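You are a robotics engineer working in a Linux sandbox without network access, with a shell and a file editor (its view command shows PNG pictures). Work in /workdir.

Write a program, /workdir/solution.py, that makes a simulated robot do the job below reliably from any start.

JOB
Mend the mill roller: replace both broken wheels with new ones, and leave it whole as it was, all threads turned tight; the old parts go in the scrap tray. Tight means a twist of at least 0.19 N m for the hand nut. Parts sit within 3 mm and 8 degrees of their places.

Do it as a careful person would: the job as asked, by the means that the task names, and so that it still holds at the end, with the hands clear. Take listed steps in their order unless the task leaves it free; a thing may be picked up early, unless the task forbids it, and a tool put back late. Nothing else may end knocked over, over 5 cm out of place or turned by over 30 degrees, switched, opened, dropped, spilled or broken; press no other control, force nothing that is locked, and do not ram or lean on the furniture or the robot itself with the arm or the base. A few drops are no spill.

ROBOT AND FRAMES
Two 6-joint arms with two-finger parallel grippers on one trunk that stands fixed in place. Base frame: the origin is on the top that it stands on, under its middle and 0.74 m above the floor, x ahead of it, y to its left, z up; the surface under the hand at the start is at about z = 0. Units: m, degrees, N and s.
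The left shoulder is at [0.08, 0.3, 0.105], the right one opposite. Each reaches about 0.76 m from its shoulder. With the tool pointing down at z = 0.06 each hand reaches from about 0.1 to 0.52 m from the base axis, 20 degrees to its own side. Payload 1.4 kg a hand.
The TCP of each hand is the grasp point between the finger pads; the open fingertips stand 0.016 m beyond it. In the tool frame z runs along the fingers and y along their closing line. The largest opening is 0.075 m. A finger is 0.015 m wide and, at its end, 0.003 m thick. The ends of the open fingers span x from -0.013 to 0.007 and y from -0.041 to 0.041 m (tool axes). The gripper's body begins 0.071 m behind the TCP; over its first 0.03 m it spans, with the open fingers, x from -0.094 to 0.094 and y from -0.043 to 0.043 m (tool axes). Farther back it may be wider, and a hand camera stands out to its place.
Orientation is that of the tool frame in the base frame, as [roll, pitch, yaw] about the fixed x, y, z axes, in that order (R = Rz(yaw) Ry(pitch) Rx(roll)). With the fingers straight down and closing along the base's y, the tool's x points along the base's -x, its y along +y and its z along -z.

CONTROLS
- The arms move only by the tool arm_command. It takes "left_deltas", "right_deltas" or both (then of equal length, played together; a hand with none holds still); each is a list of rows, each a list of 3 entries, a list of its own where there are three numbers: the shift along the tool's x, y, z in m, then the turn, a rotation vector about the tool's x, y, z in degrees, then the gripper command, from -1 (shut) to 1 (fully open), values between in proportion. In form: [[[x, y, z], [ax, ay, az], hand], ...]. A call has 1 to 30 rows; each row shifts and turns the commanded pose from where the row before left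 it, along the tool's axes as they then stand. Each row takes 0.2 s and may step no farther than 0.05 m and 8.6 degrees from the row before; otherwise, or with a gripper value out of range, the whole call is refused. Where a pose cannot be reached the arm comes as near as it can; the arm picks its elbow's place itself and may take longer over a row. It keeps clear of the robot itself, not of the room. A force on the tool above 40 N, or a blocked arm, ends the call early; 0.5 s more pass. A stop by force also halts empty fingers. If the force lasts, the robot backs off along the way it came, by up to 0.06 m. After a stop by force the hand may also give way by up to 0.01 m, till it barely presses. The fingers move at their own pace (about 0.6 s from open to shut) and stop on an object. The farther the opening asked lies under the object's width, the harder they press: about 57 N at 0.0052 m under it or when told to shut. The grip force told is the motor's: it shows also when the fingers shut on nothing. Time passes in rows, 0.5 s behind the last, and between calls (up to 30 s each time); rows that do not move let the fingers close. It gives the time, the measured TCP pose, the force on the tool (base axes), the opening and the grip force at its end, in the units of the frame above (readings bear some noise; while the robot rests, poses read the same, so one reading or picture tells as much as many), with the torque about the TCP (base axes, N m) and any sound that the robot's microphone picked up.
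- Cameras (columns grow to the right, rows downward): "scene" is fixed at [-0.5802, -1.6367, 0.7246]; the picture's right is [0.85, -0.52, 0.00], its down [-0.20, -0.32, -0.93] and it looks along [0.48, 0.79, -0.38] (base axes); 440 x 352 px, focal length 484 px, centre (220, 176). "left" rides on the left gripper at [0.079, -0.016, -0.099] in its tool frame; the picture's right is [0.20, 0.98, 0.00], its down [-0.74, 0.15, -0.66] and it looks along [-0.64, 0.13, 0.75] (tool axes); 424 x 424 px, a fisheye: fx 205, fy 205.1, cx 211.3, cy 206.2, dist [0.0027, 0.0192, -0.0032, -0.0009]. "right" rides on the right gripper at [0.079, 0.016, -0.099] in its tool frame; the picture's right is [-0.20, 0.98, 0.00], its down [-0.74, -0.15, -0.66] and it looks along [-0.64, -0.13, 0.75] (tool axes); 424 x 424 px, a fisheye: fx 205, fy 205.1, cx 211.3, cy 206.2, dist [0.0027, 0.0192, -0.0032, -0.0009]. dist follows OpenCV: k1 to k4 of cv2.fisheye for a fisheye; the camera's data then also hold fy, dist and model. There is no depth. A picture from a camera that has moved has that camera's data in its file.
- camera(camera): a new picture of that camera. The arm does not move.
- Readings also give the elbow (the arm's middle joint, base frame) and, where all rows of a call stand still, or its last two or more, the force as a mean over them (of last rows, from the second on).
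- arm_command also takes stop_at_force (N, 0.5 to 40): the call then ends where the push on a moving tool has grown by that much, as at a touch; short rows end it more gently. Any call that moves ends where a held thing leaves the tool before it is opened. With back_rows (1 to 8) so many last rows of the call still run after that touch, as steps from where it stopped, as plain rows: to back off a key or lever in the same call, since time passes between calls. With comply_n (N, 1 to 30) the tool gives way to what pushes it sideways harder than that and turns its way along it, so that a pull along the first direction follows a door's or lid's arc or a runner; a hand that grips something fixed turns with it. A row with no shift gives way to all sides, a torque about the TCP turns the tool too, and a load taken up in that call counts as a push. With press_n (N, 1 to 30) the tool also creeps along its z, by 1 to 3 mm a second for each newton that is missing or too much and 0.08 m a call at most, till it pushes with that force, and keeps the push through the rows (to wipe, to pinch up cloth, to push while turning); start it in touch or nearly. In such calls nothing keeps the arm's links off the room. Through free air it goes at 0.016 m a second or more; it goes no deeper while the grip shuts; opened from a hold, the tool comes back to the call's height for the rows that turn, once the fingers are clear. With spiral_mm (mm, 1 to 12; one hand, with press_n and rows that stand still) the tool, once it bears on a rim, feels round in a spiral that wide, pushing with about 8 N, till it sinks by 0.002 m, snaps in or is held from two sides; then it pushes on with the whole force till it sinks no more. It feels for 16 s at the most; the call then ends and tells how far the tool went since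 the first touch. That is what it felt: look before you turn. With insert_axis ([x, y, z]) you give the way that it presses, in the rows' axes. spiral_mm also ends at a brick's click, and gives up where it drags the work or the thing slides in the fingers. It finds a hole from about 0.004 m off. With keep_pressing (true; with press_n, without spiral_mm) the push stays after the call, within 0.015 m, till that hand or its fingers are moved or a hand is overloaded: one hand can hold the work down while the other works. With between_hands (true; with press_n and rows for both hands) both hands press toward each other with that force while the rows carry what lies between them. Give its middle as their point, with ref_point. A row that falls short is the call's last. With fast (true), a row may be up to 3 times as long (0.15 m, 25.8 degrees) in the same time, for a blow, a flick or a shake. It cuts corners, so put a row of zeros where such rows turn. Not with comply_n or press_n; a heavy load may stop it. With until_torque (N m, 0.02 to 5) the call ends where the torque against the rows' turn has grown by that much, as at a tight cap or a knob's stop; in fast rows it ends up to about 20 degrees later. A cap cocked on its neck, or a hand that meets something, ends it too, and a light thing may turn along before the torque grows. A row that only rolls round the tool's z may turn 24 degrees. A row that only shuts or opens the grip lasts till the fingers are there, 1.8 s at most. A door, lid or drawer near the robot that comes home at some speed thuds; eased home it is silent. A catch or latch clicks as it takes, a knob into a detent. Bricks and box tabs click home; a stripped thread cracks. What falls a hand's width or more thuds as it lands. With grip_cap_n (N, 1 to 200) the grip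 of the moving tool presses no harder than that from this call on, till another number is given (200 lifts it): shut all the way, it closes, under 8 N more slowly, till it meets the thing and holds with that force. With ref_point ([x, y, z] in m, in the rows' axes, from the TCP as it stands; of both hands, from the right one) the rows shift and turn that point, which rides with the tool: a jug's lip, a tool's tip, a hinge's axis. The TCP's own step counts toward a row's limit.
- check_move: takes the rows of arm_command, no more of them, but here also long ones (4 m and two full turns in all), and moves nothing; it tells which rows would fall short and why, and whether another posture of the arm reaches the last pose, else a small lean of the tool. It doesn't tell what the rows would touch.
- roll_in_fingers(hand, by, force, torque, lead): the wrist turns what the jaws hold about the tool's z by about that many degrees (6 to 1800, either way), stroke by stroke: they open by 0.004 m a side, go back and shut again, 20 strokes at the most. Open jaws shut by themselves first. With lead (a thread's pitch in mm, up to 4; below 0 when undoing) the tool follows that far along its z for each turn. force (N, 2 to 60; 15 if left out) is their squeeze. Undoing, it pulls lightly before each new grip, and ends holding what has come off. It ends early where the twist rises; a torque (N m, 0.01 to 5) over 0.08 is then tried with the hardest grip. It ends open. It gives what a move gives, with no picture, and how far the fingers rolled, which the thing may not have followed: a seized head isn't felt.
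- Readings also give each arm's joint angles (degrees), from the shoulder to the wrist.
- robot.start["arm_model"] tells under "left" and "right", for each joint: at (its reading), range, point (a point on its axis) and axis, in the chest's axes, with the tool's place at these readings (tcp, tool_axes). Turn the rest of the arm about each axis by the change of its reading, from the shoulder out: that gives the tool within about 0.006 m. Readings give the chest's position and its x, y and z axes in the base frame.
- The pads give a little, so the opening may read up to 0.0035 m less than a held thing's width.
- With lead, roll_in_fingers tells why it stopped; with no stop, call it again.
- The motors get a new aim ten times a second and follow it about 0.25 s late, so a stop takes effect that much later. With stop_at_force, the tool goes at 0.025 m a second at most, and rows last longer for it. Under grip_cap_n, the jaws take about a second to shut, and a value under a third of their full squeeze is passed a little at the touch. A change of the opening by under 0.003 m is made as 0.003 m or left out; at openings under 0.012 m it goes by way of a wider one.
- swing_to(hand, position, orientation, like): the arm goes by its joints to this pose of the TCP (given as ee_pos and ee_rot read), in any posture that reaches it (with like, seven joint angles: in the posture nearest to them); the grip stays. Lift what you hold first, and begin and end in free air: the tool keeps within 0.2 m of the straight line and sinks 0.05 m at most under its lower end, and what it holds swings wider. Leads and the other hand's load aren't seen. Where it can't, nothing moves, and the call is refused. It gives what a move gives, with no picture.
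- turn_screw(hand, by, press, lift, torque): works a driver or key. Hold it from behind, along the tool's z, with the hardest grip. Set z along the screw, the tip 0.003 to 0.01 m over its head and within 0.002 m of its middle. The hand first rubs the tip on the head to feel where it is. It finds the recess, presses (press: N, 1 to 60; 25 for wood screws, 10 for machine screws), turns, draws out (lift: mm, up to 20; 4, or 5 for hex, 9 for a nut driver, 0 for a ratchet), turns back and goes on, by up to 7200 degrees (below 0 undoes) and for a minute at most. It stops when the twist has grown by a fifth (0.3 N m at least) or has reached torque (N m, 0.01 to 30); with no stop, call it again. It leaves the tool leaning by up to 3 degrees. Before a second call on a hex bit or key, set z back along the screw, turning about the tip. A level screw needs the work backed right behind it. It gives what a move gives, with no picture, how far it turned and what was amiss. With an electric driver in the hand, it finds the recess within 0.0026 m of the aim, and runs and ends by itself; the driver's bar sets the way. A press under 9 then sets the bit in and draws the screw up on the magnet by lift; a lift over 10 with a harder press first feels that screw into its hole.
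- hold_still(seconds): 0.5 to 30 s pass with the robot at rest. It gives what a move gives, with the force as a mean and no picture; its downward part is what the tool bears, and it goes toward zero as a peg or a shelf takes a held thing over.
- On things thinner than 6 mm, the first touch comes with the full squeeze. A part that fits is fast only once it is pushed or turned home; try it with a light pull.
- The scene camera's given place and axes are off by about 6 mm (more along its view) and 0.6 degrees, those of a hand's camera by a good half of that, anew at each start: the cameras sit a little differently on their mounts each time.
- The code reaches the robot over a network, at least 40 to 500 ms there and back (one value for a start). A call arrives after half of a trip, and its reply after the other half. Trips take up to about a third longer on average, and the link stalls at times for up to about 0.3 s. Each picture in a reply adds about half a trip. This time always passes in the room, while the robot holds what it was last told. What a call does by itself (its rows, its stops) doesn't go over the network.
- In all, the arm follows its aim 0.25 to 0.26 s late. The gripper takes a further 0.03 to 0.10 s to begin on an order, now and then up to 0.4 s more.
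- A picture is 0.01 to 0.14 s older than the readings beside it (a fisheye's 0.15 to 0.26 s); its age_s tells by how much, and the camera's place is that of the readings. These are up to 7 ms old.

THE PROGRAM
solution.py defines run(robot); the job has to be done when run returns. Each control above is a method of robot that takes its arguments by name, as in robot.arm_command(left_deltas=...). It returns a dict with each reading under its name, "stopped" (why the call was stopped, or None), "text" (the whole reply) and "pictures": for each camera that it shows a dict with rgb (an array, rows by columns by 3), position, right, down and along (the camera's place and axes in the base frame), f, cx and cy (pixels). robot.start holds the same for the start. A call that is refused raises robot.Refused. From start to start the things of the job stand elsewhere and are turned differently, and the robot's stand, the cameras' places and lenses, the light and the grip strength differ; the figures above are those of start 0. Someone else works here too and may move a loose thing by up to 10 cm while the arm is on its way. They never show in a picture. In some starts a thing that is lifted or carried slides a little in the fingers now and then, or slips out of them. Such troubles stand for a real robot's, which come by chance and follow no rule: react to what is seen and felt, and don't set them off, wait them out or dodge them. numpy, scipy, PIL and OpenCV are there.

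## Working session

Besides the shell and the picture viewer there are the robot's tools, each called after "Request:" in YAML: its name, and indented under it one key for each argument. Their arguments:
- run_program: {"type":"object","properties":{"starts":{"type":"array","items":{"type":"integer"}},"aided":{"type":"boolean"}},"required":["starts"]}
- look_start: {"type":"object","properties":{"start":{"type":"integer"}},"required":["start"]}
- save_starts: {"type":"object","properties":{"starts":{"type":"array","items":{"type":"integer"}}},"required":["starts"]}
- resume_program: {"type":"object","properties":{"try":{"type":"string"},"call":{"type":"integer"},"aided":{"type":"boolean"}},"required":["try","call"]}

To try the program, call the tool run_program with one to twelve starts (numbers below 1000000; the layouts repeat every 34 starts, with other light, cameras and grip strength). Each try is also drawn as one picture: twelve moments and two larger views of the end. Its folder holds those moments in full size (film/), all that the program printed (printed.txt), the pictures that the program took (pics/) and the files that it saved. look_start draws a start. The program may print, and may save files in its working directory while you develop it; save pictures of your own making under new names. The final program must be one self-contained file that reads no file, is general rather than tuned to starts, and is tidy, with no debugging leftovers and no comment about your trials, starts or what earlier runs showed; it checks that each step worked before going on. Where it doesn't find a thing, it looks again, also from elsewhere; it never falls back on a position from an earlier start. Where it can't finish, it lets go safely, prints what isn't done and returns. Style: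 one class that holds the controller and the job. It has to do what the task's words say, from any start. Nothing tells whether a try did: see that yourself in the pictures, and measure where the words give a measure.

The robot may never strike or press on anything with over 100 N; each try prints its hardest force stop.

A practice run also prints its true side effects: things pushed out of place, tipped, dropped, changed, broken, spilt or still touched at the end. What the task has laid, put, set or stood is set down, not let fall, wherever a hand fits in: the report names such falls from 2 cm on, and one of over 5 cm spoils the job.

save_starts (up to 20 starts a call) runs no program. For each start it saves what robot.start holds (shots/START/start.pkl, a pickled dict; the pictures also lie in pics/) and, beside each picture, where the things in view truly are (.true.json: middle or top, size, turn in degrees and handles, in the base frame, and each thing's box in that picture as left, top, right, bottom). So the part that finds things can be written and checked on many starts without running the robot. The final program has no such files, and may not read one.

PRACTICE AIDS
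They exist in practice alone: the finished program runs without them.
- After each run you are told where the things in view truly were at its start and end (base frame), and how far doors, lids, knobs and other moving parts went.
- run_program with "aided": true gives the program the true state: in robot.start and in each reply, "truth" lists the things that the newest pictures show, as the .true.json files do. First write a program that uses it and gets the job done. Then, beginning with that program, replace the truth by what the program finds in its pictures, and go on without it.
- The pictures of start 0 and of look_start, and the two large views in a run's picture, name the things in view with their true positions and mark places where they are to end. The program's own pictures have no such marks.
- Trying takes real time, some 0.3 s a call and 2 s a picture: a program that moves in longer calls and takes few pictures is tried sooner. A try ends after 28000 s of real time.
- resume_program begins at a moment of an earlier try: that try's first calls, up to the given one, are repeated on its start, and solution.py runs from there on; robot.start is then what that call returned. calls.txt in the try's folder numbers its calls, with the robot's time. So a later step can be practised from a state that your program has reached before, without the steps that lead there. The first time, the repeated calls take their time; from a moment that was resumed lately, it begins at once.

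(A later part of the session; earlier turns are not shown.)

```bash
cd /workdir && cat src/f_seeing.py src/g_job.py
```

```text
    # ------------------------------------------------------------ seeing

    def look(self):
        picture = self.robot.camera(camera=self.hand)["pictures"][self.hand]
        q = joint_angles(self.hand, compose(camera_pose(picture), invert(self.arm.mount)))
        view = SimpleNamespace(hand=self.hand, q=q, mount=self.arm.mount, gap=float(self.read("finger_gap")),
                               rgb=np.asarray(picture["rgb"], np.uint8), dist=np.array(picture["dist"]),
                               centre=np.array([picture["cx"], picture["cy"]]),
                               focal=np.array([picture["f"], picture["fy"]]))
        view.camera, view.usable = true_camera(view, self.arm.error), open_mask(view, self.arm.error)
        return view

    def look_from(self, pose):
        self.move(pose, rest=2)
        return self.look()

    def note(self, view):
        hiders = [(self.roller[0], 0.034, 0, ROLLER_TOP), (np.zeros(2), 0.055, 0, 0.11), (np.array([-0.03, 0]), 0.05, 0, 0.3),
                  *((FOOT[hand], 0.055, 0, 0.16 if hand == self.hand else 0.3) for hand in HANDS)]
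        if self.held:
            foot = compose(self.tool(), self.held.hold)[0]
            hiders.append((foot, self.held.kind.radius + 0.004, foot[2] - 0.003, foot[2] + self.held.kind.height + 0.003))
        note_view(self.chart, view, self.wood, hiders)
        update_distances(self.chart, self.covered(self.flat_blocks()))
        return view

    def covered(self, blocks):
        return block_distances(self.chart.cells.reshape(-1, 3), blocks).reshape(self.chart.seen.shape) < 0

    def raise_arms(self):
        """Straight up first and with shut fingers: a hand may start close beside something tall."""
        for self.hand in HANDS:
            position = self.tool()[0]
            direction, radius = azimuth(self.hand, position), np.linalg.norm((position - FOOT[self.hand])[:2])
            self.fingers(0.015)
            self.move(*(self.perch(direction, radius, height, least_lean=0) for height in (0.18, 0.24, 0.3)), rest=1)
            self.move(self.perch(direction, 0.18, 0.3))
            self.fingers(FULL_GAP)

    def stow(self):
        self.move(self.perch(azimuth(self.hand, self.tool()[0]), 0.2, 0.32), self.perch(-45 * INWARD[self.hand], 0.28, 0.32))

    def find_roller(self):
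        """Looks round with both hands for the hand nut, and calibrates the nearer arm above it."""
        for direction, radius, height in ((30, 0.17, 0.245), (65, 0.14, 0.245), (0, 0.14, 0.245), (100, 0.18, 0.245),
                                          (45, 0.28, 0.26), (-45, 0.2, 0.3)):
            for hand in HANDS[::-1]:
                self.hand = hand
                view = self.look_from(self.perch(direction * INWARD[hand], radius, height))
                for place, _ in seated_nuts(view, self.arm.error):
                    working, self.hand = sorted(HANDS, key=lambda side: np.linalg.norm(place - FOOT[side]))
                    if np.linalg.norm((place - FOOT[working])[:2]) < 0.42:
                        self.stow()
                        self.hand = working
                        if self.calibrate(place):
                            return
        raise RuntimeError("the roller was not found")

    def calibrate(self, place):
        direction, radius = azimuth(self.hand, place), np.linalg.norm((place - FOOT[self.hand])[:2])
        self.move(self.perch(direction, max(radius, 0.14), 0.245))
        views = [self.look_from(self.perch(direction + aside, max(radius + farther, 0.125), height, roll, lean))
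                 for aside, farther, height, roll, lean in (
                     (0, 0, 0.225, 0, 17), (0, 0, 0.225, 45, 19), (0, 0, 0.225, 70, 22), (0, 0.03, 0.225, 0, 15),
                     (0, 0, 0.225, -45, 19), (0, 0, 0.225, -70, 22), (-25, -0.06, 0.225, 0, 27),
                     (0, -0.05, 0.25, 0, 35), (25, -0.06, 0.225, 0, 27))]
        found = calibration([views[index] for index in (0, 1, 4, 3, 2, 5, 6, 7, 8)])
        if found is None:
            return False
        self.arm.error, self.roller, nut = found
        self.parts = [SimpleNamespace(kind=kind, seat=seat, pose=nut if kind is HAND_NUT else levelled(self.roller, seat))
                      for kind, seat in PILE]
        self.wood, self.chart = wood_colour(views, self.arm.error), new_chart(FOOT[self.hand])
        for view in views:
            view.camera, view.usable = true_camera(view, self.arm.error), open_mask(view, self.arm.error)
            self.note(view)
        return True

    def survey(self, radius=0.16, offset=0):
        """Looks over all of the table within reach, except where there is no room for the hand."""
        directions = [INWARD[self.hand] * (angle + offset) for angle in (-65, -30, 5, 40, 75, 110)]
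        present = azimuth(self.hand, self.tool()[0])
        if abs(directions[0] - present) > abs(directions[-1] - present):
            directions.reverse()
        for direction in directions:
            pose = self.perch(direction, radius, 0.235)
            if self.risk(pose, self.blocks()) < 8:
                self.travel(pose)
                self.note(self.look())
                self.tray = tray_pose(self.chart) or self.tray

    def sightings(self, part):
        """Places in the chart that look like this part and that no other part accounts for."""
        others = [other.pose[0] for other in self.parts
                  if other is not part and other is not self.held and other.kind is part.kind and other.pose is not None]
        return [place for place in patches(self.chart, part.kind, self.covered(self.flat_blocks()))
                if all(np.linalg.norm((place - other)[:2]) > 0.035 for other in others)]

    def find(self, part):
        """Finds roughly where a loose part lies, looking round again from other places if need be."""
        for radius, offset in ((0.16, 0), (0.24, 15), (0.13, -15), (None, None)):
            places = self.sightings(part)
            if places:
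                part.pose, part.exact = level_pose(places[0]), False
                return
            if radius:
                self.survey(radius, offset)
        raise RuntimeError(f"a {part.kind.name} was not found")

    def examine(self, view, kind, pose, span, swing, spread=(3, 3, 3, 1, 1, 3)):
        """The exact pose of a part that lies within span and swing of this pose, or None."""
        shifts = grid(around(span, 1.2 * MM), around(span, 1.2 * MM), [0])
        pose = search_pose(view, view.camera, kind.outline, pose, shifts, around(swing, 3), view.usable)
        fit = fit_pose(view, view.camera, kind.outline, pose, spread, view.usable)
        self.last_fit = fit
        return fit.pose if fit.share > 0.5 and fit.good > 20 else None

    # ------------------------------------------------------------ taking and putting

    def opening(self, kind):
        return min(kind.width + 0.019, FULL_GAP)

    def grasps(self, part, blocks, lift):
        """The strain of each way (heading, lean) to hold a part where it lies, the easiest first."""
        direction, kind = azimuth(self.hand, part.pose[0]), part.kind
        step = 72 if kind is HAND_NUT else 6
        first = direction + wrap(yaw_of(part.pose) - direction, step)
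        ways = itertools.product(first + around(108, step), LEANS)
        return sorted((self.strain(grasp(kind, part.pose, heading, lean), blocks, self.opening(kind), lift)
                       + ((lean - 15) / 8) ** 2, heading, lean) for heading, lean in ways)

    def mountings(self, part, hold):
        """The strain of each tool pose that seats a part which is held like this, the easiest first."""
        blocks, gap = self.blocks([self.roller, part]), self.opening(part.kind)
        tools = [compose(level_pose(self.roller[0], yaw_of(self.roller) + quarter, part.seat), invert(hold))
                 for quarter in range(0, 360, 15 if part.kind is HAND_NUT else 90)]
        return sorted(((self.strain(tool, blocks, gap, HOVER - part.seat), tool) for tool in tools), key=lambda pair: pair[0])

    def best_grasp(self, part, to_mount):
        """The heading and lean that suit both the part's place and, if it can be, the roller."""
        mounted = self.is_mounted(part)
        blocks = self.blocks([part, self.roller] if mounted else [part])
        best = (math.inf,)
        for strain, heading, lean in self.grasps(part, blocks, HOVER - part.seat if mounted else 0.05):
            if strain >= best[0]:
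                break
            if to_mount:
                hold = compose(invert(grasp(part.kind, part.pose, heading, lean)), part.pose)
                strain += min(self.mountings(part, hold)[0][0], REGRASP)
            best = min(best, (strain, heading, lean))
        if best[0] >= 1000:
            raise RuntimeError(f"a {part.kind.name} can't be reached")
        return best[1:]

    def seize(self, part, pose):
        """Goes down to this grasp from just above it, and shuts the fingers on the part."""
        self.move(pose, stride=0.012, rest=1)
        self.settle(pose)
        gap = self.fingers(0, GRIP_FORCE)
        if abs(gap - part.kind.width) > 0.004:
            self.fingers(self.opening(part.kind))
            self.rise(0.04 if not self.is_mounted(part) else HOVER - part.seat, stride=0.015)
            raise InterruptedError(f"the fingers missed the {part.kind.name}")
        self.held, part.hold = part, compose(invert(self.tool()), part.pose)

    def take_off(self, part):
        """Draws the topmost part off the shaft."""
        pose = grasp(part.kind, part.pose, *self.best_grasp(part, False))
        above = shifted(pose, (HOVER - part.seat) * UP)
        self.fingers(self.opening(part.kind))
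        self.travel(above, [self.roller], rest=1)
        self.settle(above, MM)
        self.seize(part, pose)
        self.move(above, stride=0.012, rest=1)

    def approach(self, part, to_mount):
        """Comes to hover close over a loose part and returns the grasp, aimed by the last picture."""
        kind = part.kind
        self.fingers(self.opening(kind))
        for height in (0.07, 0.03):
            way = self.best_grasp(part, to_mount and part.exact)
            self.travel(shifted(grasp(kind, part.pose, *way), height * UP))
            view = self.note(self.look())
            pose = self.examine(view, kind, part.pose, 0.006, 6) if part.exact else None
            if pose is None and height > 0.05:
                places = [place for place in self.sightings(part) if np.linalg.norm(place - part.pose[0]) < 0.04]
                pose = self.examine(view, kind, level_pose((places or part.pose)[0]), 0.01, kind.period / 2)
            if pose is None:
                part.pose = None
                raise InterruptedError(f"the {kind.name} is not where it was")
            part.pose, part.exact = levelled(pose), True
        return grasp(kind, part.pose, *way)

    def pick(self, part, to_mount):
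        if part.pose is None:
            self.find(part)
        self.seize(part, self.approach(part, to_mount))
        self.rise(0.05, stride=0.015)

    def let_go(self, height):
        """Opens the fingers round a part that stands at this height, and returns its pose."""
        part, self.held = self.held, None
        part.pose, part.exact = levelled(compose(self.tool(), part.hold), height), True
        self.fingers(float(self.read("finger_gap")) + 0.014)

    def easiest_tool(self, place, spare=()):
        """The strain and tool pose of the easiest way to stand the held part at this place."""
        part, blocks = self.held, self.blocks(spare)
        usual = azimuth(self.hand, place) - heading_of(compose(level_pose(place), invert(part.hold)))
        tools = [compose((place, about_z(usual + roll)), invert(part.hold)) for roll in around(90, 15)]
        return min(((self.strain(tool, blocks, self.opening(part.kind), 0.06), tool) for tool in tools),
                   key=lambda pair: pair[0])

    def set_down(self, tool, floor):
        self.move(shifted(tool, 0.009 * UP), stride=0.015, rest=1)
        self.settle(shifted(tool, 0.009 * UP), 2 * MM, 1)
        self.press(4)
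        self.let_go(floor)
        self.rise(0.05)

    def is_free(self, place):
        others = [part.pose[0] for part in self.parts if part.pose is not None and part is not self.held]
        return (chart_value(self.chart, self.chart.bare, place) > self.held.kind.radius + 0.018
                and all(np.linalg.norm((place - other)[:2]) > 0.085 for other in others))

    def park(self):
        """Stands the held part on a bare piece of the table."""
        for _ in range(6):
            home = azimuth(self.hand, self.roller[0])
            places = sorted((((radius - 0.27) / 0.06) ** 2 + ((direction - home) / 50) ** 2, direction, radius)
                            for direction, radius in grid(around(130, 5), np.arange(0.18, 0.46, 0.02)))
            best = (math.inf,)
            for cost, direction, radius in places:
                place = FOOT[self.hand] + about_z(direction) @ [radius, 0, 0]
                if cost < best[0] and self.is_free(place):
                    strain, tool = self.easiest_tool(place)
                    crowding = max(0, 1 - chart_value(self.chart, self.chart.bare, place) / 0.07) * 4
                    best = min(best, (cost + 2 * strain + crowding, place, tool), key=lambda option: option[0])
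            if best[0] >= 1000:
                self.survey(0.2, 15)
                continue
            _, place, tool = best
            self.travel(shifted(tool, 0.07 * UP))
            self.note(self.look())
            if self.is_free(place):
                return self.set_down(tool, 0.0)
        raise RuntimeError("there is no room on the table")

    def scrap(self):
        """Lays the held wheel in the empty half of the tray."""
        for radius, offset in ((0.16, 0), (0.24, 15), (0.13, -15), (0.2, 0)):
            if self.tray is not None:
                halves = [self.tray[0] + side * 0.035 * self.tray[1][:, 0] + TRAY_FLOOR * UP for side in (-1, 1)]
                options = [(*self.easiest_tool(place, [self.tray]), place) for place in halves if self.is_tray_floor(place)]
                if options:
                    _, tool, place = min(options, key=lambda option: option[0])
                    self.travel(shifted(tool, 0.09 * UP))
                    self.note(self.look())
                    if self.is_tray_floor(place):
                        return self.set_down(tool, TRAY_FLOOR)
            self.survey(radius, offset)
        raise RuntimeError("no room in the scrap tray was found")

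    def is_tray_floor(self, place):
        points = place + np.concatenate([ring(radius, 16)[0] for radius in (0.012, 0.02, 0.03)])
        return is_red(chart_value(self.chart, self.chart.tint, points)).mean() > 0.8

    def hover_over_shaft(self, part):
        """Holds the part true over the shaft, by its picture; False if it has to be taken anew."""
        for _ in range(3):
            strain, seated = self.mountings(part, part.hold)[0]
            if strain >= REGRASP:
                return False
            above = shifted(seated, (HOVER - part.seat) * UP)
            self.travel(above, [self.roller], rest=1)
            self.settle(above, MM)
            expected = compose(self.tool(), part.hold)
            pose = self.examine(self.look(), part.kind, expected, 0.005, 9, (2, 2, 1.5, 1, 1, 3))
            if pose is None:
                return False
            part.hold = compose(invert(self.tool()), pose)
            distance, angle = apart(pose, expected)
            if distance < 0.003 and angle < 5:
                return True
        return False

    def height_of(self, part):
        return compose(self.tool(), part.hold)[0][2]

    def slide_on(self, part):
        """Slides the held part down the shaft to its seat; False if it has to be taken anew."""
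        for twist in (0, 3, -3):
            if not self.hover_over_shaft(part):
                return False
            seated = swung(self.mountings(part, part.hold)[0][1], self.roller[0], twist)
            self.settle(shifted(seated, (HOVER - 0.004 - part.seat) * UP))
            over_square = shifted(seated, (SHAFT_TOP + 0.004 - part.seat) * UP)
            self.move(over_square, stride=0.008, rest=1)
            self.settle(over_square, tries=2)
            self.press(6, rows=6)
            if self.height_of(part) > SHAFT_TOP - 0.005:
                self.press(8, rows=4, spiral_mm=3)
            if self.height_of(part) < SHAFT_TOP - 0.005:
                if self.height_of(part) > part.seat + 0.008:
                    self.move(shifted(seated, 0.005 * UP), stride=0.01, rest=1)
                self.press(6)
                if abs(self.height_of(part) - part.seat) < 0.003:
                    self.let_go(part.seat)
                    part.pose = levelled(self.roller, part.seat)
                    self.rise(HOVER - part.seat, stride=0.02)
                    return True
            self.rise(HOVER - self.height_of(part), stride=0.012)
        return False

    # ------------------------------------------------------------ the hand nut

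    def nut_range(self, nut):
        """The lean and the headings between which the hand can turn the nut."""
        direction, blocks, best = azimuth(self.hand, self.roller[0]), self.blocks([self.roller, nut]), (-math.inf,)
        seated = levelled(self.roller, NUT_SEAT)
        headings = direction + around(100, 5)
        for lean in LEANS:
            free = [max(self.risk(shifted(grasp(HAND_NUT, seated, heading, lean), rise * UP), blocks, NUT_OPENING)
                        for rise in (0, 0.012)) < 4 for heading in headings]
            for run in ndimage.find_objects(ndimage.label(free)[0]):
                low, high = headings[run][[0, -1]]
                best = max(best, (min(high - low, 170) - 2 * abs(lean - 15), lean, low, high))
        if best[0] < 40:
            raise RuntimeError("there is no room to turn the hand nut")
        _, lean, low, high = best
        spare = max(0, high - low - 170) / 2
        return lean, low + spare, high - spare

    def grip_nut(self, nut, lean, near):
        """Swings the open fingers round the nut to this heading or so, and shuts them along a lobe."""
        def aim():
            return grasp(HAND_NUT, nut.pose, near + wrap(yaw_of(nut.pose) - near, 72), lean)

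        start = heading_of(self.tool())
        swing = wrap(start - near) + near, near + wrap(yaw_of(nut.pose) - near, 72)
        self.move(*(grasp(HAND_NUT, nut.pose, heading, lean)
                    for heading in np.linspace(*swing, 2 + int(abs(swing[1] - swing[0]) / 7))[1:]), rest=2)
        pose = self.examine(self.look(), HAND_NUT, nut.pose, 0.0024, 12, (1, 1, 1.5, 0.5, 0.5, 5))
        if pose is not None:
            nut.pose = level_pose(self.roller[0], yaw_of(pose), np.clip(pose[0][2], NUT_SEAT, STUD_TOP))
        self.settle(aim(), 0.8 * MM, 2)
        if abs(self.fingers(0, NUT_FORCE) - HAND_NUT.width) > 0.005:
            raise InterruptedError("the fingers missed the hand nut")

    def turn_nut(self, nut, angle, **options):
        """Turns the gripped nut along its thread; tells why it was stopped, if so."""
        start = self.tool()
        poses = [shifted(swung(start, self.roller[0], part), part / 360 * PITCH * UP)
                 for part in np.linspace(0, angle, 2 + int(abs(angle) / 7.2))[1:]]
        stopped = self.send(self.steps(poses) + [STILL] * options.pop("rest", 0), **options)
        turned = angle + wrap(heading_of(self.tool()) - heading_of(start) - angle)
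        nut.pose = level_pose(self.roller[0], yaw_of(nut.pose) + turned, nut.pose[0][2] + turned / 360 * PITCH)
        return stopped

    def nut_is_free(self):
        """Pulls lightly at the gripped nut; if the thread holds, the hand comes back."""
        start, pulled = self.tool()[0][2], 0.0
        for pull in (0.005, 0.004):
            if self.send(self.steps([shifted(self.tool(), pull * UP)]) + [STILL] * 2):
                return False
            pulled += pull
            if self.tool()[0][2] - start < 0.45 * pulled and self.read("force")[2] < -8:
                break
        else:
            if self.tool()[0][2] - start > 0.6 * pulled:
                return True
        self.rise(-pulled)
        return False

    def over_nut(self, nut, lean, heading):
        pose = grasp(HAND_NUT, nut.pose, heading + wrap(yaw_of(nut.pose) - heading, 72), lean)
        self.fingers(NUT_OPENING)
        self.travel(shifted(pose, 0.035 * UP), [self.roller])
        self.settle(shifted(pose, 0.035 * UP), MM)
        self.move(pose, stride=0.012)

    def unscrew(self, nut):
        lean, low, high = self.nut_range(nut)
        self.over_nut(nut, lean, low + 36)
        for _ in range(80):
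            self.grip_nut(nut, lean, low + 36)
            self.turn_nut(nut, wrap(high - heading_of(self.tool()) - 90) + 90)
            hold = compose(invert(self.tool()), nut.pose)
            if self.nut_is_free():
                self.held, nut.hold = nut, hold
                return self.rise(0.015)
            self.fingers(NUT_OPENING)
        raise RuntimeError("the hand nut does not come off")

    def start_thread(self, nut):
        """Sets the held nut on the stud and turns it until the thread holds it."""
        lean, low, high = self.nut_range(nut)
        for _ in range(4):
            if not self.hover_over_shaft(nut):
                return False
            level = compose(level_pose(self.roller[0], 0, STUD_TOP + 0.004), invert(nut.hold))
            ready = swung(level, self.roller[0], high - 10 - heading_of(level))
            self.travel(shifted(ready, 0.008 * UP), [self.roller], rest=1)
            self.move(ready, rest=1)
            self.settle(ready)
            self.press(4)
            nut.pose = level_pose(self.roller[0], yaw_of(compose(self.tool(), nut.hold)), STUD_TOP)
            while wrap(heading_of(self.tool()) - low) > 25:
                self.turn_nut(nut, -min(45, wrap(heading_of(self.tool()) - low)))
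                self.press(4, rows=3)
            if not self.nut_is_free():
                self.held = None
                self.fingers(NUT_OPENING)
                return True
            self.rise(HOVER - self.height_of(nut))
        return False

    def tighten(self, nut):
        """Runs the nut down its thread and turns it on until it takes well over the twist asked for."""
        lean, low, high = self.nut_range(nut)
        for _ in range(80):
            self.grip_nut(nut, lean, high - 36)
            stopped = self.turn_nut(nut, wrap(low - heading_of(self.tool()) + 90) - 90, until_torque=0.2)
            if stopped and nut.pose[0][2] < NUT_SEAT + 0.002:
                self.fingers(0)
                while wrap(heading_of(self.tool()) - low) > 4:
                    self.turn_nut(nut, -3, rest=2)
                    if self.read("ft_torque")[2] > TIGHT:
                        self.fingers(NUT_OPENING)
                        return self.rise(0.045)
            self.fingers(NUT_OPENING)
        raise RuntimeError("the hand nut does not get tight")

    # ------------------------------------------------------------ the job

    def persist(self, step, part):
        """Tries a step until it tells that it is done."""
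        for _ in range(8):
            try:
                if step(part):
                    return
            except InterruptedError as trouble:
                print(f"Trying again: {trouble}")
        raise RuntimeError(f"the {part.kind.name} could not be handled")

    def remove(self, part):
        if self.is_mounted(part):
            (self.unscrew if part.kind is HAND_NUT else self.take_off)(part)
        elif not self.held:
            self.pick(part, False)
        (self.scrap if part.kind is OLD_WHEEL else self.park)()
        return True

    def mount(self, part):
        if not self.is_mounted(part):
            if not self.held:
                self.pick(part, True)
            if not (self.start_thread if part.kind is HAND_NUT else self.slide_on)(part):
                self.park()
                return False
        if part.kind is HAND_NUT:
            self.tighten(part)
        return True

    def mend(self):
        self.raise_arms()
        self.find_roller()
        self.survey()
        pile = list(self.parts)
        rebuilt = [SimpleNamespace(kind=NEW_WHEEL, seat=part.seat, pose=None) if part.kind is OLD_WHEEL else part
                   for part in reversed(pile)]
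        for part in rebuilt:
            if part.kind is NEW_WHEEL:
                self.parts.append(part)
                self.find(part)
        for part in pile:
            self.persist(self.remove, part)
        for part in rebuilt:
            self.persist(self.mount, part)
        self.travel(self.perch(azimuth(self.hand, self.roller[0]), 0.18, 0.28))
```

```bash
cd /workdir && cat src/a_geometry.py src/b_edges.py src/c_models.py src/cc_colours.py
```

```text
"""Mend the mill roller: take it apart, scrap the two broken wheels, build it up with new ones.

The arms' readings are some millimetres and degrees off, so each arm is calibrated against what
its hand camera sees, and every grasp and insertion is aimed by fitting part outlines to pictures.
Lengths are in metres and angles in degrees; a pose is a pair (position, rotation matrix).
"""
import heapq
import itertools
import math
from types import SimpleNamespace

import cv2
import numpy as np
from scipy import ndimage
from scipy.spatial.transform import Rotation

MM = 1e-3
UP = np.array([0.0, 0.0, 1.0])
STILL = (np.zeros(3), np.zeros(3))

# The robot.
HANDS = ("left", "right")
INWARD = {"left": -1, "right": 1}
FOOT = {"left": np.array([0.06, 0.3, 0.0]), "right": np.array([0.06, -0.3, 0.0])}
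SHOULDER = np.array([0.02, 0.0, 0.105])
UPPER_ARM = np.array([0.0, 0.0, 0.264])
FOREARM = np.array([0.245, 0.0, 0.06])
WRIST = np.array([0.0, 0.0, -0.074])
HAND = np.array([-0.044, 0.0, -0.1663])
HAND_WEIGHT = np.array([-0.044, 0.0, -0.075])
JOINT_YIELD = np.array([1.5, 2.9, 5.0, 20.0])
POINT_DOWN = np.diag([-1.0, 1.0, -1.0])
JOINT_MIN = np.array([-148.0, -88.0, 2.0, -88.0, 2.0, -118.0])
JOINT_MAX = np.array([173.0, 118.0, 175.0, 88.0, 178.0, 118.0])
FULL_GAP = 0.075
TIP = 0.016
FINGER = MM * np.array([[-56.3, 3.0, -40.0], [-6.4, 0.1, 16.0], [6.3, 0.5, 16.0],
                        [6.1, 3.2, 16.0], [6.2, 7.9, -11.0], [6.0, 24.9, -51.4]])
# An arm's errors: six joint zeros, the foot's shift (mm) and tilt, the camera's shift (mm) and turn,
# and how much more than JOINT_YIELD the four loaded joints give.
ERROR_SPREAD = np.r_[0.3, 1.5, 1.5, 2.5, 2.0, 3.0, 1, 1, 3, 1.0, 1.5, 4, 3, 5, [0.25] * 3, [0.25] * 4]
MOUNT = slice(11, 17)


# ---------------------------------------------------------------- poses and arm kinematics

def turn(vector):
    return Rotation.from_rotvec(vector, degrees=True).as_matrix()


def turn_vector(rotation):
    return Rotation.from_matrix(rotation).as_rotvec(degrees=True)


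def about_x(angle):
    c, s = math.cos(math.radians(angle)), math.sin(math.radians(angle))
    return np.array([[1, 0, 0], [0, c, -s], [0, s, c]])


def about_y(angle):
    c, s = math.cos(math.radians(angle)), math.sin(math.radians(angle))
    return np.array([[c, 0, s], [0, 1, 0], [-s, 0, c]])


def about_z(angle):
    c, s = math.cos(math.radians(angle)), math.sin(math.radians(angle))
    return np.array([[c, -s, 0], [s, c, 0], [0, 0, 1]])


def wrap(angle, period=360.0):
    return (angle + period / 2) % period - period / 2


def bearing(vector):
    return math.degrees(math.atan2(vector[1], vector[0]))


def compose(a, b):
    return a[0] + a[1] @ b[0], a[1] @ b[1]


def invert(a):
    return -a[1].T @ a[0], a[1].T


def shifted(pose, shift):
    return pose[0] + shift, pose[1]


def nudged(pose, x):
    """The pose moved by x[:3] (mm) and turned by x[3:], both along its own axes."""
    return compose(pose, (MM * x[:3], turn(x[3:])))


def level_pose(point, yaw=0.0, height=0.0):
    return np.array([point[0], point[1], height]), about_z(yaw)


def yaw_of(pose):
    return bearing(pose[1][:, 0])


def levelled(pose, height=None):
    return level_pose(pose[0], yaw_of(pose), pose[0][2] if height is None else height)


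def tilt_of(pose):
    return math.degrees(math.acos(np.clip(pose[1][2, 2], -1, 1)))


def heading_of(tool):
    return bearing(tool[1][:, 1]) - 90


def attitude(heading, lean):
    """Fingers down, leaning toward the heading; they close level and across it."""
    return about_z(heading) @ about_y(-lean) @ POINT_DOWN


def arm_chain(hand, q):
    """Shoulder, elbow, wrist and the tool's pose for six joint angles."""
    side = INWARD[hand]
    frame = about_z(side * q[0])
    shoulder = FOOT[hand] + frame @ SHOULDER
    elbow = shoulder + frame @ about_y(q[1]) @ UPPER_ARM
    wrist = elbow + frame @ about_y(q[1] + q[2] - 90) @ FOREARM
    frame = frame @ about_y(q[1] + q[2] + q[3] - 180)
    palm = frame @ about_x(-side * (q[4] - 90)) @ about_z(-side * q[5])
    return shoulder, elbow, wrist, (wrist + frame @ WRIST + palm @ HAND, palm @ POINT_DOWN)


def joint_angles(hand, pose):
    """The elbow-up joint angles for a tool pose, or None beyond the arm's length."""
    side = INWARD[hand]
    palm = pose[1] @ POINT_DOWN
    centre = pose[0] - palm @ HAND - FOOT[hand]
    swing = bearing(centre)
    pitch, sway, roll = Rotation.from_matrix(about_z(-swing) @ palm).as_euler("YXZ", degrees=True)
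    x, _, z = about_z(-swing) @ centre - about_y(pitch) @ WRIST - SHOULDER
    upper, fore = UPPER_ARM[2], np.linalg.norm(FOREARM)
    cosine = (x * x + z * z - upper ** 2 - fore ** 2) / (2 * upper * fore)
    if abs(cosine) > 1:
        return None
    bend = math.acos(cosine)
    lift = math.degrees(math.atan2(x, z) - math.atan2(fore * math.sin(bend), upper + fore * cosine))
    elbow = math.degrees(bend + math.atan2(FOREARM[2], FOREARM[0]))
    return np.array([side * swing, lift, elbow, pitch + 180 - lift - elbow, 90 - side * sway, -side * roll])


def joint_margin(q):
    """Degrees left to the nearest joint limit."""
    return -math.inf if q is None else min((q - JOINT_MIN).min(), (JOINT_MAX - q).min())


def foot_error(hand, error):
    tilt = about_x(error[9]) @ about_y(error[10])
    return FOOT[hand] - tilt @ FOOT[hand] + MM * error[6:9], tilt


def joint_errors(hand, q, error):
    """True minus read joint angles: the zeros are off, and the joints yield to the arm's weight."""
    shoulder, elbow, wrist, (tcp, axes) = arm_chain(hand, q)
    outward, sideways, _ = about_z(INWARD[hand] * q[0]).T
    palm = tcp + axes @ HAND_WEIGHT
    loads = np.array([(palm + 0.6 * wrist + elbow - 2.6 * shoulder) @ outward,
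                      (palm + 0.6 * wrist - 1.6 * elbow) @ outward,
                      (palm - wrist) @ outward, (palm - wrist) @ sideways * INWARD[hand]])
    return error[:6] + np.r_[0, JOINT_YIELD * (1 + error[17:21]) * loads, 0]


def true_tool(hand, q, error):
    return compose(foot_error(hand, error), arm_chain(hand, q + joint_errors(hand, q, error))[3])


def motor_angles(hand, pose, error):
    """The joint readings at which the tool truly has this pose, or None."""
    q = joint_angles(hand, compose(invert(foot_error(hand, error)), pose))
    return None if q is None else q - joint_errors(hand, q - joint_errors(hand, q, error), error)


def azimuth(hand, point):
    return bearing(point - FOOT[hand])


def sweep(hand, start, goal, stride):
    """The poses after start on the way to goal; azimuth, reach and attitude change evenly."""
    first, last = azimuth(hand, start[0]), azimuth(hand, goal[0])
    a, b = swung(start, FOOT[hand], -first), swung(goal, FOOT[hand], -last)
    spin = turn_vector(a[1].T @ b[1])
    length = math.hypot(np.linalg.norm(b[0] - a[0]), math.radians(last - first) * (max(a[0][0], b[0][0]) - FOOT[hand][0]))
    angle = np.linalg.norm(a[1] @ spin + (last - first) * UP)
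    count = max(1, math.ceil(max(length / stride, angle / 7.5)))
    return [swung((a[0] + share * (b[0] - a[0]), a[1] @ turn(share * spin)), FOOT[hand], first + share * (last - first))
            for share in np.arange(1, count + 1) / count]


def apart(a, b):
    """Distance and angle between two poses."""
    return np.linalg.norm(a[0] - b[0]), np.linalg.norm(turn_vector(a[1].T @ b[1]))


def swung(pose, centre, angle):
    """The pose turned about the vertical through centre."""
    return centre + about_z(angle) @ (pose[0] - centre), about_z(angle) @ pose[1]


# ---------------------------------------------------------------- pictures and edge fitting

def camera_pose(picture):
    axes = np.stack([picture["right"], picture["down"], picture["along"]], 1)
    return np.array(picture["position"]), Rotation.from_matrix(axes).as_matrix()


def true_mount(view, error):
    return nudged(view.mount, np.r_[view.mount[1].T @ error[11:14], error[14:17]])


def true_camera(view, error):
    return compose(true_tool(view.hand, view.q, error), true_mount(view, error))


def project(view, points):
    """Pixels of points given in the camera's axes."""
    radius = np.hypot(points[..., 0], points[..., 1]) + 1e-12
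    angle = np.minimum(np.arctan2(radius, points[..., 2]), 1.4)
    bent = angle * np.polyval([*view.dist[::-1], 1.0], angle * angle)
    return view.centre + view.focal * points[..., :2] * (bent / radius)[..., None]


def pixels(view, camera, points):
    return project(view, (points - camera[0]) @ camera[1])


def sight_lines(view, camera, uv):
    offset = (np.asarray(uv, float) - view.centre) / view.focal
    bent = np.linalg.norm(offset, axis=-1, keepdims=True) + 1e-12
    angle = bent
    for _ in range(8):
        angle = bent / np.polyval([*view.dist[::-1], 1.0], angle * angle)
    return np.concatenate([offset / bent * np.sin(angle), np.cos(angle)], -1) @ camera[1].T


def on_level(view, camera, uv, height):
    ray = sight_lines(view, camera, uv)
    return camera[0] + ray * ((height - camera[0][2]) / np.minimum(ray[..., 2:], -1e-6))


def all_pixels(view):
    return grid(np.arange(view.rgb.shape[0]), np.arange(view.rgb.shape[1]))[:, ::-1].reshape(*view.rgb.shape[:2], 2)


def lens_mask(view):
    uv = all_pixels(view)
    size = np.array(view.rgb.shape[1::-1])
    return (np.linalg.norm(uv - size / 2, axis=-1) < 0.525 * size[0]) & ((uv > 3) & (uv < size - 4)).all(-1)


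def open_mask(view, error):
    """The pixels that show the room and not the hand."""
    mount = true_mount(view, error)
    rays = sight_lines(view, mount, all_pixels(view)[::4, ::4])
    hand = np.kron(rays[..., 2] < -0.6 * rays[..., 0], np.ones((4, 4))).astype(np.uint8)
    corners = np.concatenate([FINGER, FINGER * [1, 0, 1], MM * np.array([[-75, 0, -60], [6, 27, -60]])])
    for side in (-1, 1):
        uv = pixels(view, mount, (corners + [0, view.gap / 2, 0]) * [1, side, 1])
        cv2.fillConvexPoly(hand, cv2.convexHull(np.rint(uv).astype(np.int32)), 1)
    return lens_mask(view) & (cv2.dilate(hand, np.ones((5, 5), np.uint8)) == 0)


def sample(image, uv):
    height, width = image.shape[:2]
    u, v = np.clip(uv[..., 0], 0, width - 1.001), np.clip(uv[..., 1], 0, height - 1.001)
    column, row = u.astype(int), v.astype(int)
    a, b = (u - column)[..., None], (v - row)[..., None]
    return ((image[row, column] * (1 - a) + image[row, column + 1] * a) * (1 - b)
            + (image[row + 1, column] * (1 - a) + image[row + 1, column + 1] * a) * b)


def within(mask, uv):
    column, row = np.rint(uv[..., 0]).astype(int), np.rint(uv[..., 1]).astype(int)
    inside = (column >= 0) & (row >= 0) & (column < mask.shape[1]) & (row < mask.shape[0])
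    return inside & mask[row * inside, column * inside]


def edges(points, tangents, contrast, keep=True, tag=""):
    """Edge samples. Outside is to the right of the tangent as the camera sees it; contrast is
    the colour change expected from inside to outside, or zeros for any change."""
    points = np.asarray(points, float)
    keep = np.broadcast_to(keep, len(points))
    return SimpleNamespace(points=points[keep], tangents=np.broadcast_to(tangents, points.shape)[keep],
                           contrast=np.broadcast_to(contrast, points.shape)[keep],
                           tags=np.full(keep.sum(), tag, object))


def joined(*groups):
    return SimpleNamespace(**{name: np.concatenate([getattr(group, name) for group in groups])
                              for name in ("points", "tangents", "contrast", "tags")})


def edge_pixels(view, camera, outline):
    """Where the edge samples lie in the picture, and their outward normals there."""
    uv = pixels(view, camera, outline.points)
    along = pixels(view, camera, outline.points + 1e-4 * outline.tangents) - uv
    along /= np.linalg.norm(along, axis=1, keepdims=True) + 1e-12
    return uv, along[:, ::-1] * [-1, 1]


def edge_strengths(view, uv, normals, contrast, steps):
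    """How strongly the colour changes as expected, at each step along each normal."""
    across = normals[:, ::-1] * [1, -1]
    spots = (uv[:, None, None] + steps[None, :, None, None] * normals[:, None, None]
             + np.array([-0.7, 0, 0.7])[None, None, :, None] * across[:, None, None])
    profile = sample(view.rgb, spots).mean(2)
    slope = 2 * ndimage.gaussian_filter1d(profile, 1.2, axis=1, order=1)
    signed = (slope * contrast[:, None]).sum(-1)
    strength = np.where(contrast.any(1)[:, None], signed, np.linalg.norm(slope, axis=-1))
    return strength / (profile.mean((1, 2))[:, None] + 20)


def match_edges(view, camera, outline, reach, usable):
    """Finds each edge sample in the picture, within reach pixels of where it is expected."""
    uv, normals = edge_pixels(view, camera, outline)
    shown = within(usable, uv)
    uv, normals = uv[shown], normals[shown]
    steps = np.arange(-reach - 2, reach + 2.01, 0.5)
    strength = edge_strengths(view, uv, normals, outline.contrast[shown], steps)
    score = strength * np.exp(-0.5 * (steps / reach) ** 2)
    score[:, :4] = score[:, -4:] = -1
    rows, best = np.arange(len(uv)), score.argmax(1)
    before, peak, after = strength[rows, best - 1], strength[rows, best], strength[rows, best + 1]
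    offset = 0.5 * (before - after) / np.minimum(before - 2 * peak + after, -1e-9)
    found = (np.abs(offset) <= 1) & (peak > 0.025)
    return SimpleNamespace(points=outline.points[shown], normals=normals, tags=outline.tags[shown],
                           uv=uv + (steps[best] + 0.5 * np.clip(offset, -1, 1))[:, None] * normals,
                           weights=found * np.clip(peak / 0.08, 0, 1))


def misfit(view, camera, match):
    return ((pixels(view, camera, match.points) - match.uv) * match.normals).sum(1)


def fit_edges(sights, x, spread, reaches, prior=None):
    """Adjusts x so that model outlines fall on the pictures' edges.

    A sight is (view, camera, outline, usable): camera(x) is the camera's pose in the model's
    frame, outline(eye) the edges seen from there, usable the pixels that may show them.
    """
    x, spread = np.array(x, float), np.asarray(spread, float)
    prior = x.copy() if prior is None else prior
    for reach in reaches:
        matches = [match_edges(view, camera(x), outline(camera(x)[0]), reach, usable)
                   for view, camera, outline, usable in sights]
        trust = np.concatenate([match.weights for match in matches])

        def misfits(y):
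            return np.concatenate([misfit(view, camera(y), match)
                                   for (view, camera, _, _), match in zip(sights, matches)])

        errors = misfits(x)
        slopes = np.stack([misfits(x + step) - errors for step in 0.01 * np.diag(spread)], 1) / 0.01
        step = np.zeros(len(x))
        for scale in (0.6 * reach, 0.4 * reach, 0.25 * reach, 0.2 * reach):
            weights = trust / (1 + ((errors + slopes @ step) / scale) ** 2) / 0.5 ** 2
            stiffness = slopes.T @ (weights[:, None] * slopes) + np.eye(len(x))
            step = -np.linalg.solve(stiffness, slopes.T @ (weights * errors) + (x - prior) / spread)
        x += step * spread
    errors = misfits(x)
    good = (np.abs(errors) < 0.7) & (trust > 0)
    tags = np.concatenate([match.tags for match in matches])
    return SimpleNamespace(x=x, good=int(good.sum()), share=good.sum() / max(len(good), 1),
                           shares={tag: good[tags == tag].mean() for tag in set(tags)},
                           spread=spread * np.sqrt(np.diag(np.linalg.inv(stiffness))), matches=matches)


def fit_pose(view, camera, outline, pose, spread, usable, reaches=(3, 2, 2)):
    """Refines the pose of one thing in one picture."""
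    fit = fit_edges([(view, lambda x: compose(invert(nudged(pose, x)), camera), outline, usable)],
                    np.zeros(6), spread, reaches)
    fit.pose = nudged(pose, fit.x)
    return fit


def search_pose(view, camera, outline, pose, shifts, turns, usable, blur=1.2):
    """Of all these turns about the thing's z and shifts, the pose whose outline fits best."""
    smooth = cv2.GaussianBlur(view.rgb.astype(np.float32), (0, 0), blur)
    level = smooth.mean(2, keepdims=True) + 20
    slopes = np.dstack([np.gradient(smooth, axis=1) / level, np.gradient(smooth, axis=0) / level])
    results = []
    for angle in turns:
        turned = pose[0], pose[1] @ about_z(angle)
        local = compose(invert(turned), camera)
        model = outline(local[0])
        normals = edge_pixels(view, local, model)[1]
        uv = pixels(view, local, model.points[None] + shifts[:, None])
        found = sample(slopes, uv)
        slope = found[..., :3] * normals[:, :1] + found[..., 3:] * normals[:, 1:]
        strength = np.where(model.contrast.any(1), (slope * model.contrast).sum(-1), np.linalg.norm(slope, axis=-1))
        scores = (np.clip(strength / 0.15, -1, 1) * within(usable, uv)).mean(1)
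        results.append((scores.max(), shifted(turned, turned[1] @ shifts[scores.argmax()])))
    return max(results, key=lambda result: result[0])[1]


def grid(*axes):
    return np.stack(np.meshgrid(*axes, indexing="ij"), -1).reshape(-1, len(axes))


def around(span, step):
    return step * np.arange(-round(span / step), round(span / step) + 1)
# ---------------------------------------------------------------- outlines of the things

BRIGHTER = np.array([0.65, 0.6, 0.3])
LESS_GREEN = np.array([1.0, -0.7, 0.0])
LESS_BLUE = np.array([0.6, 0.2, -0.8])
LESS_PALE = np.array([0.1, -0.2, -0.95])
LESS_YELLOW = np.array([-0.3, -0.45, 0.85])
ANY_CHANGE = np.zeros(3)

PLATE = (0.07, 0.055, 0.012)
FLANGE = (0.036, 0.016)
BORE = 0.0166
NUT_SEAT = 0.1485
ROLLER_TOP = 0.176
SHAFT_TOP = 0.148
STUD_TOP = 0.158
PITCH = 0.0015
TRAY = (0.08, 0.06, 0.03)
TRAY_FLOOR = 0.004
WHEEL = SimpleNamespace(height=0.017, disc=0.0073, hub=0.0155,
                        tooth=[(20.8, -19.9), (26.5, -7.1), (28.4, -0.6), (28.5, 5.5), (20.8, 9.3)])
SPACER = SimpleNamespace(height=0.0094, radius=0.0147)
GEAR = SimpleNamespace(height=0.0147, disc=0.0091, tooth=[(25.6, -4.5), (28.1, -1.4), (28.2, 2.7), (25.7, 6.0)])
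NUT = SimpleNamespace(mean_radius=0.0212, wave=0.00267, lobes=(0.0157, 0.0261))


def ring(radius, count):
    angles = np.linspace(0, 2 * np.pi, count, endpoint=False)
    radial = np.stack([np.cos(angles), np.sin(angles), 0 * angles], 1)
    return radius * radial, np.cross(UP, radial)


def polyline(corners, counts, margin=0.1):
    """Points and tangents along the stretches between consecutive corners."""
    points, tangents = [], []
    for a, b, count in zip(corners[:-1], corners[1:], counts):
        shares = np.linspace(margin, 1 - margin, count) if count > 1 else np.full(count, 0.5)
        points.append(a + shares[:, None] * (b - a))
        tangents.append(np.tile((b - a) / np.linalg.norm(b - a), (count, 1)))
    return np.concatenate(points), np.concatenate(tangents)


def rectangle(half_x, half_y, count, margin=0.1):
    corners = np.array([[1, -1, 0], [1, 1, 0], [-1, 1, 0], [-1, -1, 0], [1, -1, 0]]) * [half_x, half_y, 0]
    return polyline(corners, [count] * 4, margin)


def facing(eye, points, tangents):
    """Whether the wall under a counter-clockwise contour is turned toward the eye."""
    return ((eye - points) * np.cross(tangents, UP)).sum(1) > 0


def silhouette(eye, points, tangents, bottom, top):
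    """The outline of an upright prism: its foot where it faces the eye, else its top."""
    return points + np.where(facing(eye, points, tangents), bottom, top)[:, None] * UP


def behind(eye, points, radius, bottom, top, centre=(0.0, 0.0)):
    """Whether an upright cylinder stands between the eye and each point."""
    start, way = points[:, :2] - centre, eye - points
    rise = np.where(np.abs(way[:, 2]) < 1e-6, 1e-6, way[:, 2])
    ends = np.sort(np.clip((np.array([[bottom], [top]]) - points[:, 2]) / rise, 0, 1), axis=0)
    nearest = np.clip(-(start * way[:, :2]).sum(1) / ((way[:, :2] ** 2).sum(1) + 1e-12), *ends)
    return (ends[1] > ends[0]) & (np.linalg.norm(start + nearest[:, None] * way[:, :2], axis=1) < radius)


def finger_outline(eye):
    groups = []
    for side in (-1, 1):
        points, tangents = polyline((FINGER + [0, FULL_GAP / 2, 0]) * [1, side, 1], (16, 2, 1, 7, 12))
        groups.append(edges(points, -side * tangents, BRIGHTER, points[:, 2] > -0.032 - (points[:, 0] > 0)))
    return joined(*groups)


def stand_outline(eye, pile_top=ROLLER_TOP):
    """The base plate and the green flange on it."""
    points, tangents = rectangle(*PLATE[:2], 24, 0.04)
    points = silhouette(eye, points, tangents, 0, PLATE[2])
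    plate = edges(points, tangents, BRIGHTER, ~behind(eye, points, 0.031, 0.02, pile_top), "plate")
    points, tangents = ring(FLANGE[0], 48)
    points = silhouette(eye, points, tangents, PLATE[2], FLANGE[1])
    return joined(plate, edges(points, tangents, LESS_GREEN, ~behind(eye, points, 0.031, 0.02, pile_top), "flange"))


def nut_outline(eye):
    """The five-lobed knob, with its foot at the origin and a lobe along x."""
    angles = np.linspace(0, 2 * np.pi, 80, endpoint=False)
    points = ring(1.0, 80)[0] * (NUT.mean_radius + NUT.wave * np.cos(5 * angles))[:, None]
    tangents = np.roll(points, -1, 0) - np.roll(points, 1, 0)
    tangents /= np.linalg.norm(tangents, axis=1, keepdims=True)
    on_near_side = ((eye - points)[:, :2] * points[:, :2]).sum(1) > 0
    return edges(silhouette(eye, points, tangents, *NUT.lobes), tangents, LESS_BLUE,
                 facing(eye, points, tangents) == on_near_side, "nut")


def toothed(tooth, count, samples):
    """The contour of count teeth, each given by its corners as (radius in mm, angle)."""
    corners = [about_z(angle + 360 * k / count)[:, 0] * radius * MM for k in range(count) for radius, angle in tooth]
    return polyline(np.array(corners + corners[:1]), samples * count, 0.25)


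def bore_outline(height, contrast):
    points, tangents = rectangle(BORE / 2, BORE / 2, 7, 0.15)
    return edges(points + height * UP, -tangents, contrast, tag="bore")


def wheel_outline(eye, contrast=LESS_PALE):
    """The top faces of a crusher wheel; its shiny sides take the colour of the table."""
    points, tangents = toothed(WHEEL.tooth, 8, [2, 2, 1, 3, 3])
    points = points + WHEEL.disc * UP
    teeth = edges(points, tangents, contrast, ~behind(eye, points, WHEEL.hub + MM, 0, WHEEL.height), "rim")
    return joined(teeth, bore_outline(WHEEL.height, contrast))


def spacer_outline(eye):
    points, tangents = ring(SPACER.radius, 48)
    return joined(edges(silhouette(eye, points, tangents, 0, SPACER.height), tangents, LESS_YELLOW, tag="rim"),
                  bore_outline(SPACER.height, LESS_YELLOW))


def gear_outline(eye):
    points, tangents = toothed(GEAR.tooth, 20, [1, 1, 1, 1])
    on_near_side = ((eye - points)[:, :2] * points[:, :2]).sum(1) > 0
    outer = facing(eye, points, tangents) == on_near_side
    return joined(edges(silhouette(eye, points, tangents, 0, GEAR.disc), tangents, BRIGHTER, outer, "rim"),
                  bore_outline(GEAR.height, LESS_BLUE))


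# ---------------------------------------------------------------- colours and kinds of parts

def log_colours(view):
    """Per pixel the logarithms of red/green, blue/green and green."""
    rgb = cv2.GaussianBlur(view.rgb.astype(np.float32), (0, 0), 0.8) + 8
    return np.log(np.dstack([rgb[..., 0] / rgb[..., 1], rgb[..., 2] / rgb[..., 1], rgb[..., 1]]))


def wood_colour(views, error):
    """The colour of the table top, which fills most of what the camera sees steeply below it."""
    seen = np.concatenate([
        log_colours(view)[lens_mask(view) & (sight_lines(view, true_camera(view, error), all_pixels(view))[..., 2] < -0.7)]
        for view in views])
    colour = np.array([0.2, -0.37])
    for tolerance in (0.35, 0.2, 0.1):
        near = np.linalg.norm(seen[:, :2] - colour, axis=1) < tolerance
        colour = np.median(seen[near, :2], axis=0) if near.any() else colour
    return colour


def tints(view, wood):
    """The picture's colours relative to the table top's."""
    tint = log_colours(view) - [*wood, 0]
    table = lens_mask(view) & (np.abs(tint[..., :2]) < 0.06).all(-1)
    return tint - [0, 0, np.median(tint[table, 2]) if table.any() else 5.0]


def is_table(tint):
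    red, blue, bright = np.moveaxis(tint, -1, 0)
    return (blue < 0.11) & (red - blue - 0.2 * np.maximum(bright, -0.3) < 0.19) & (red > -0.25)


def is_blue(tint):
    return tint[..., 1] - tint[..., 0] > 0.85


def is_red(tint):
    return tint[..., 0] > 0.4


def is_silver(tint):
    return (tint[..., 1] > 0.13) & (tint[..., 0] < 0.03) & (tint[..., 2] > -0.55) & ~is_blue(tint)


def is_yellow(tint):
    return (tint[..., 1] < -0.3) & (tint[..., 0] < 0.1)


def is_black(tint):
    return (tint[..., 2] < -0.6) & (tint[..., 1] > 0.1) & (tint[..., 0] < 0.05) & ~is_blue(tint)


def is_rusty(tint):
    return (tint[..., 0] > 0.12) & (tint[..., 2] < -0.4) & (tint[..., 1] < 0.12)


def new_kind(name, outline, colour, period, radius, height, width, grip, ahead=0.0):
    """period: its symmetry; width: where it is held; grip: the fingertips' height above its foot."""
    return SimpleNamespace(**locals())


NEW_WHEEL = new_kind("new wheel", wheel_outline, is_silver, 90, 0.0285, 0.017, 0.0305, 0.0098)
OLD_WHEEL = new_kind("broken wheel", lambda eye: wheel_outline(eye, BRIGHTER), is_rusty, 90, 0.0285, 0.017, 0.0305, 0.0098)
RING = new_kind("spacer", spacer_outline, is_yellow, 90, 0.015, 0.0098, 0.0285, 0.003)
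DRIVE_GEAR = new_kind("gear", gear_outline, is_black, 90, 0.0285, 0.015, 0.0552, 0.0025)
HAND_NUT = new_kind("hand nut", nut_outline, is_blue, 72, 0.024, 0.0275, 0.0473, 0.003, ahead=0.003)
# The parts that come off, from the top down, with the height of each one's seat.
PILE = ((HAND_NUT, NUT_SEAT), (DRIVE_GEAR, 0.133), (RING, 0.123), (OLD_WHEEL, 0.1065), (RING, 0.0965), (OLD_WHEEL, 0.08))


def grasp(kind, pose, heading, lean):
    """The tool pose that holds a part standing at this pose."""
    axes = attitude(heading, lean)
    tips = pose[0] + about_z(heading) @ [kind.ahead, 0, kind.grip + FINGER[2, 0] * math.sin(math.radians(lean))]
    return tips - TIP * axes[:, 2], axes
```

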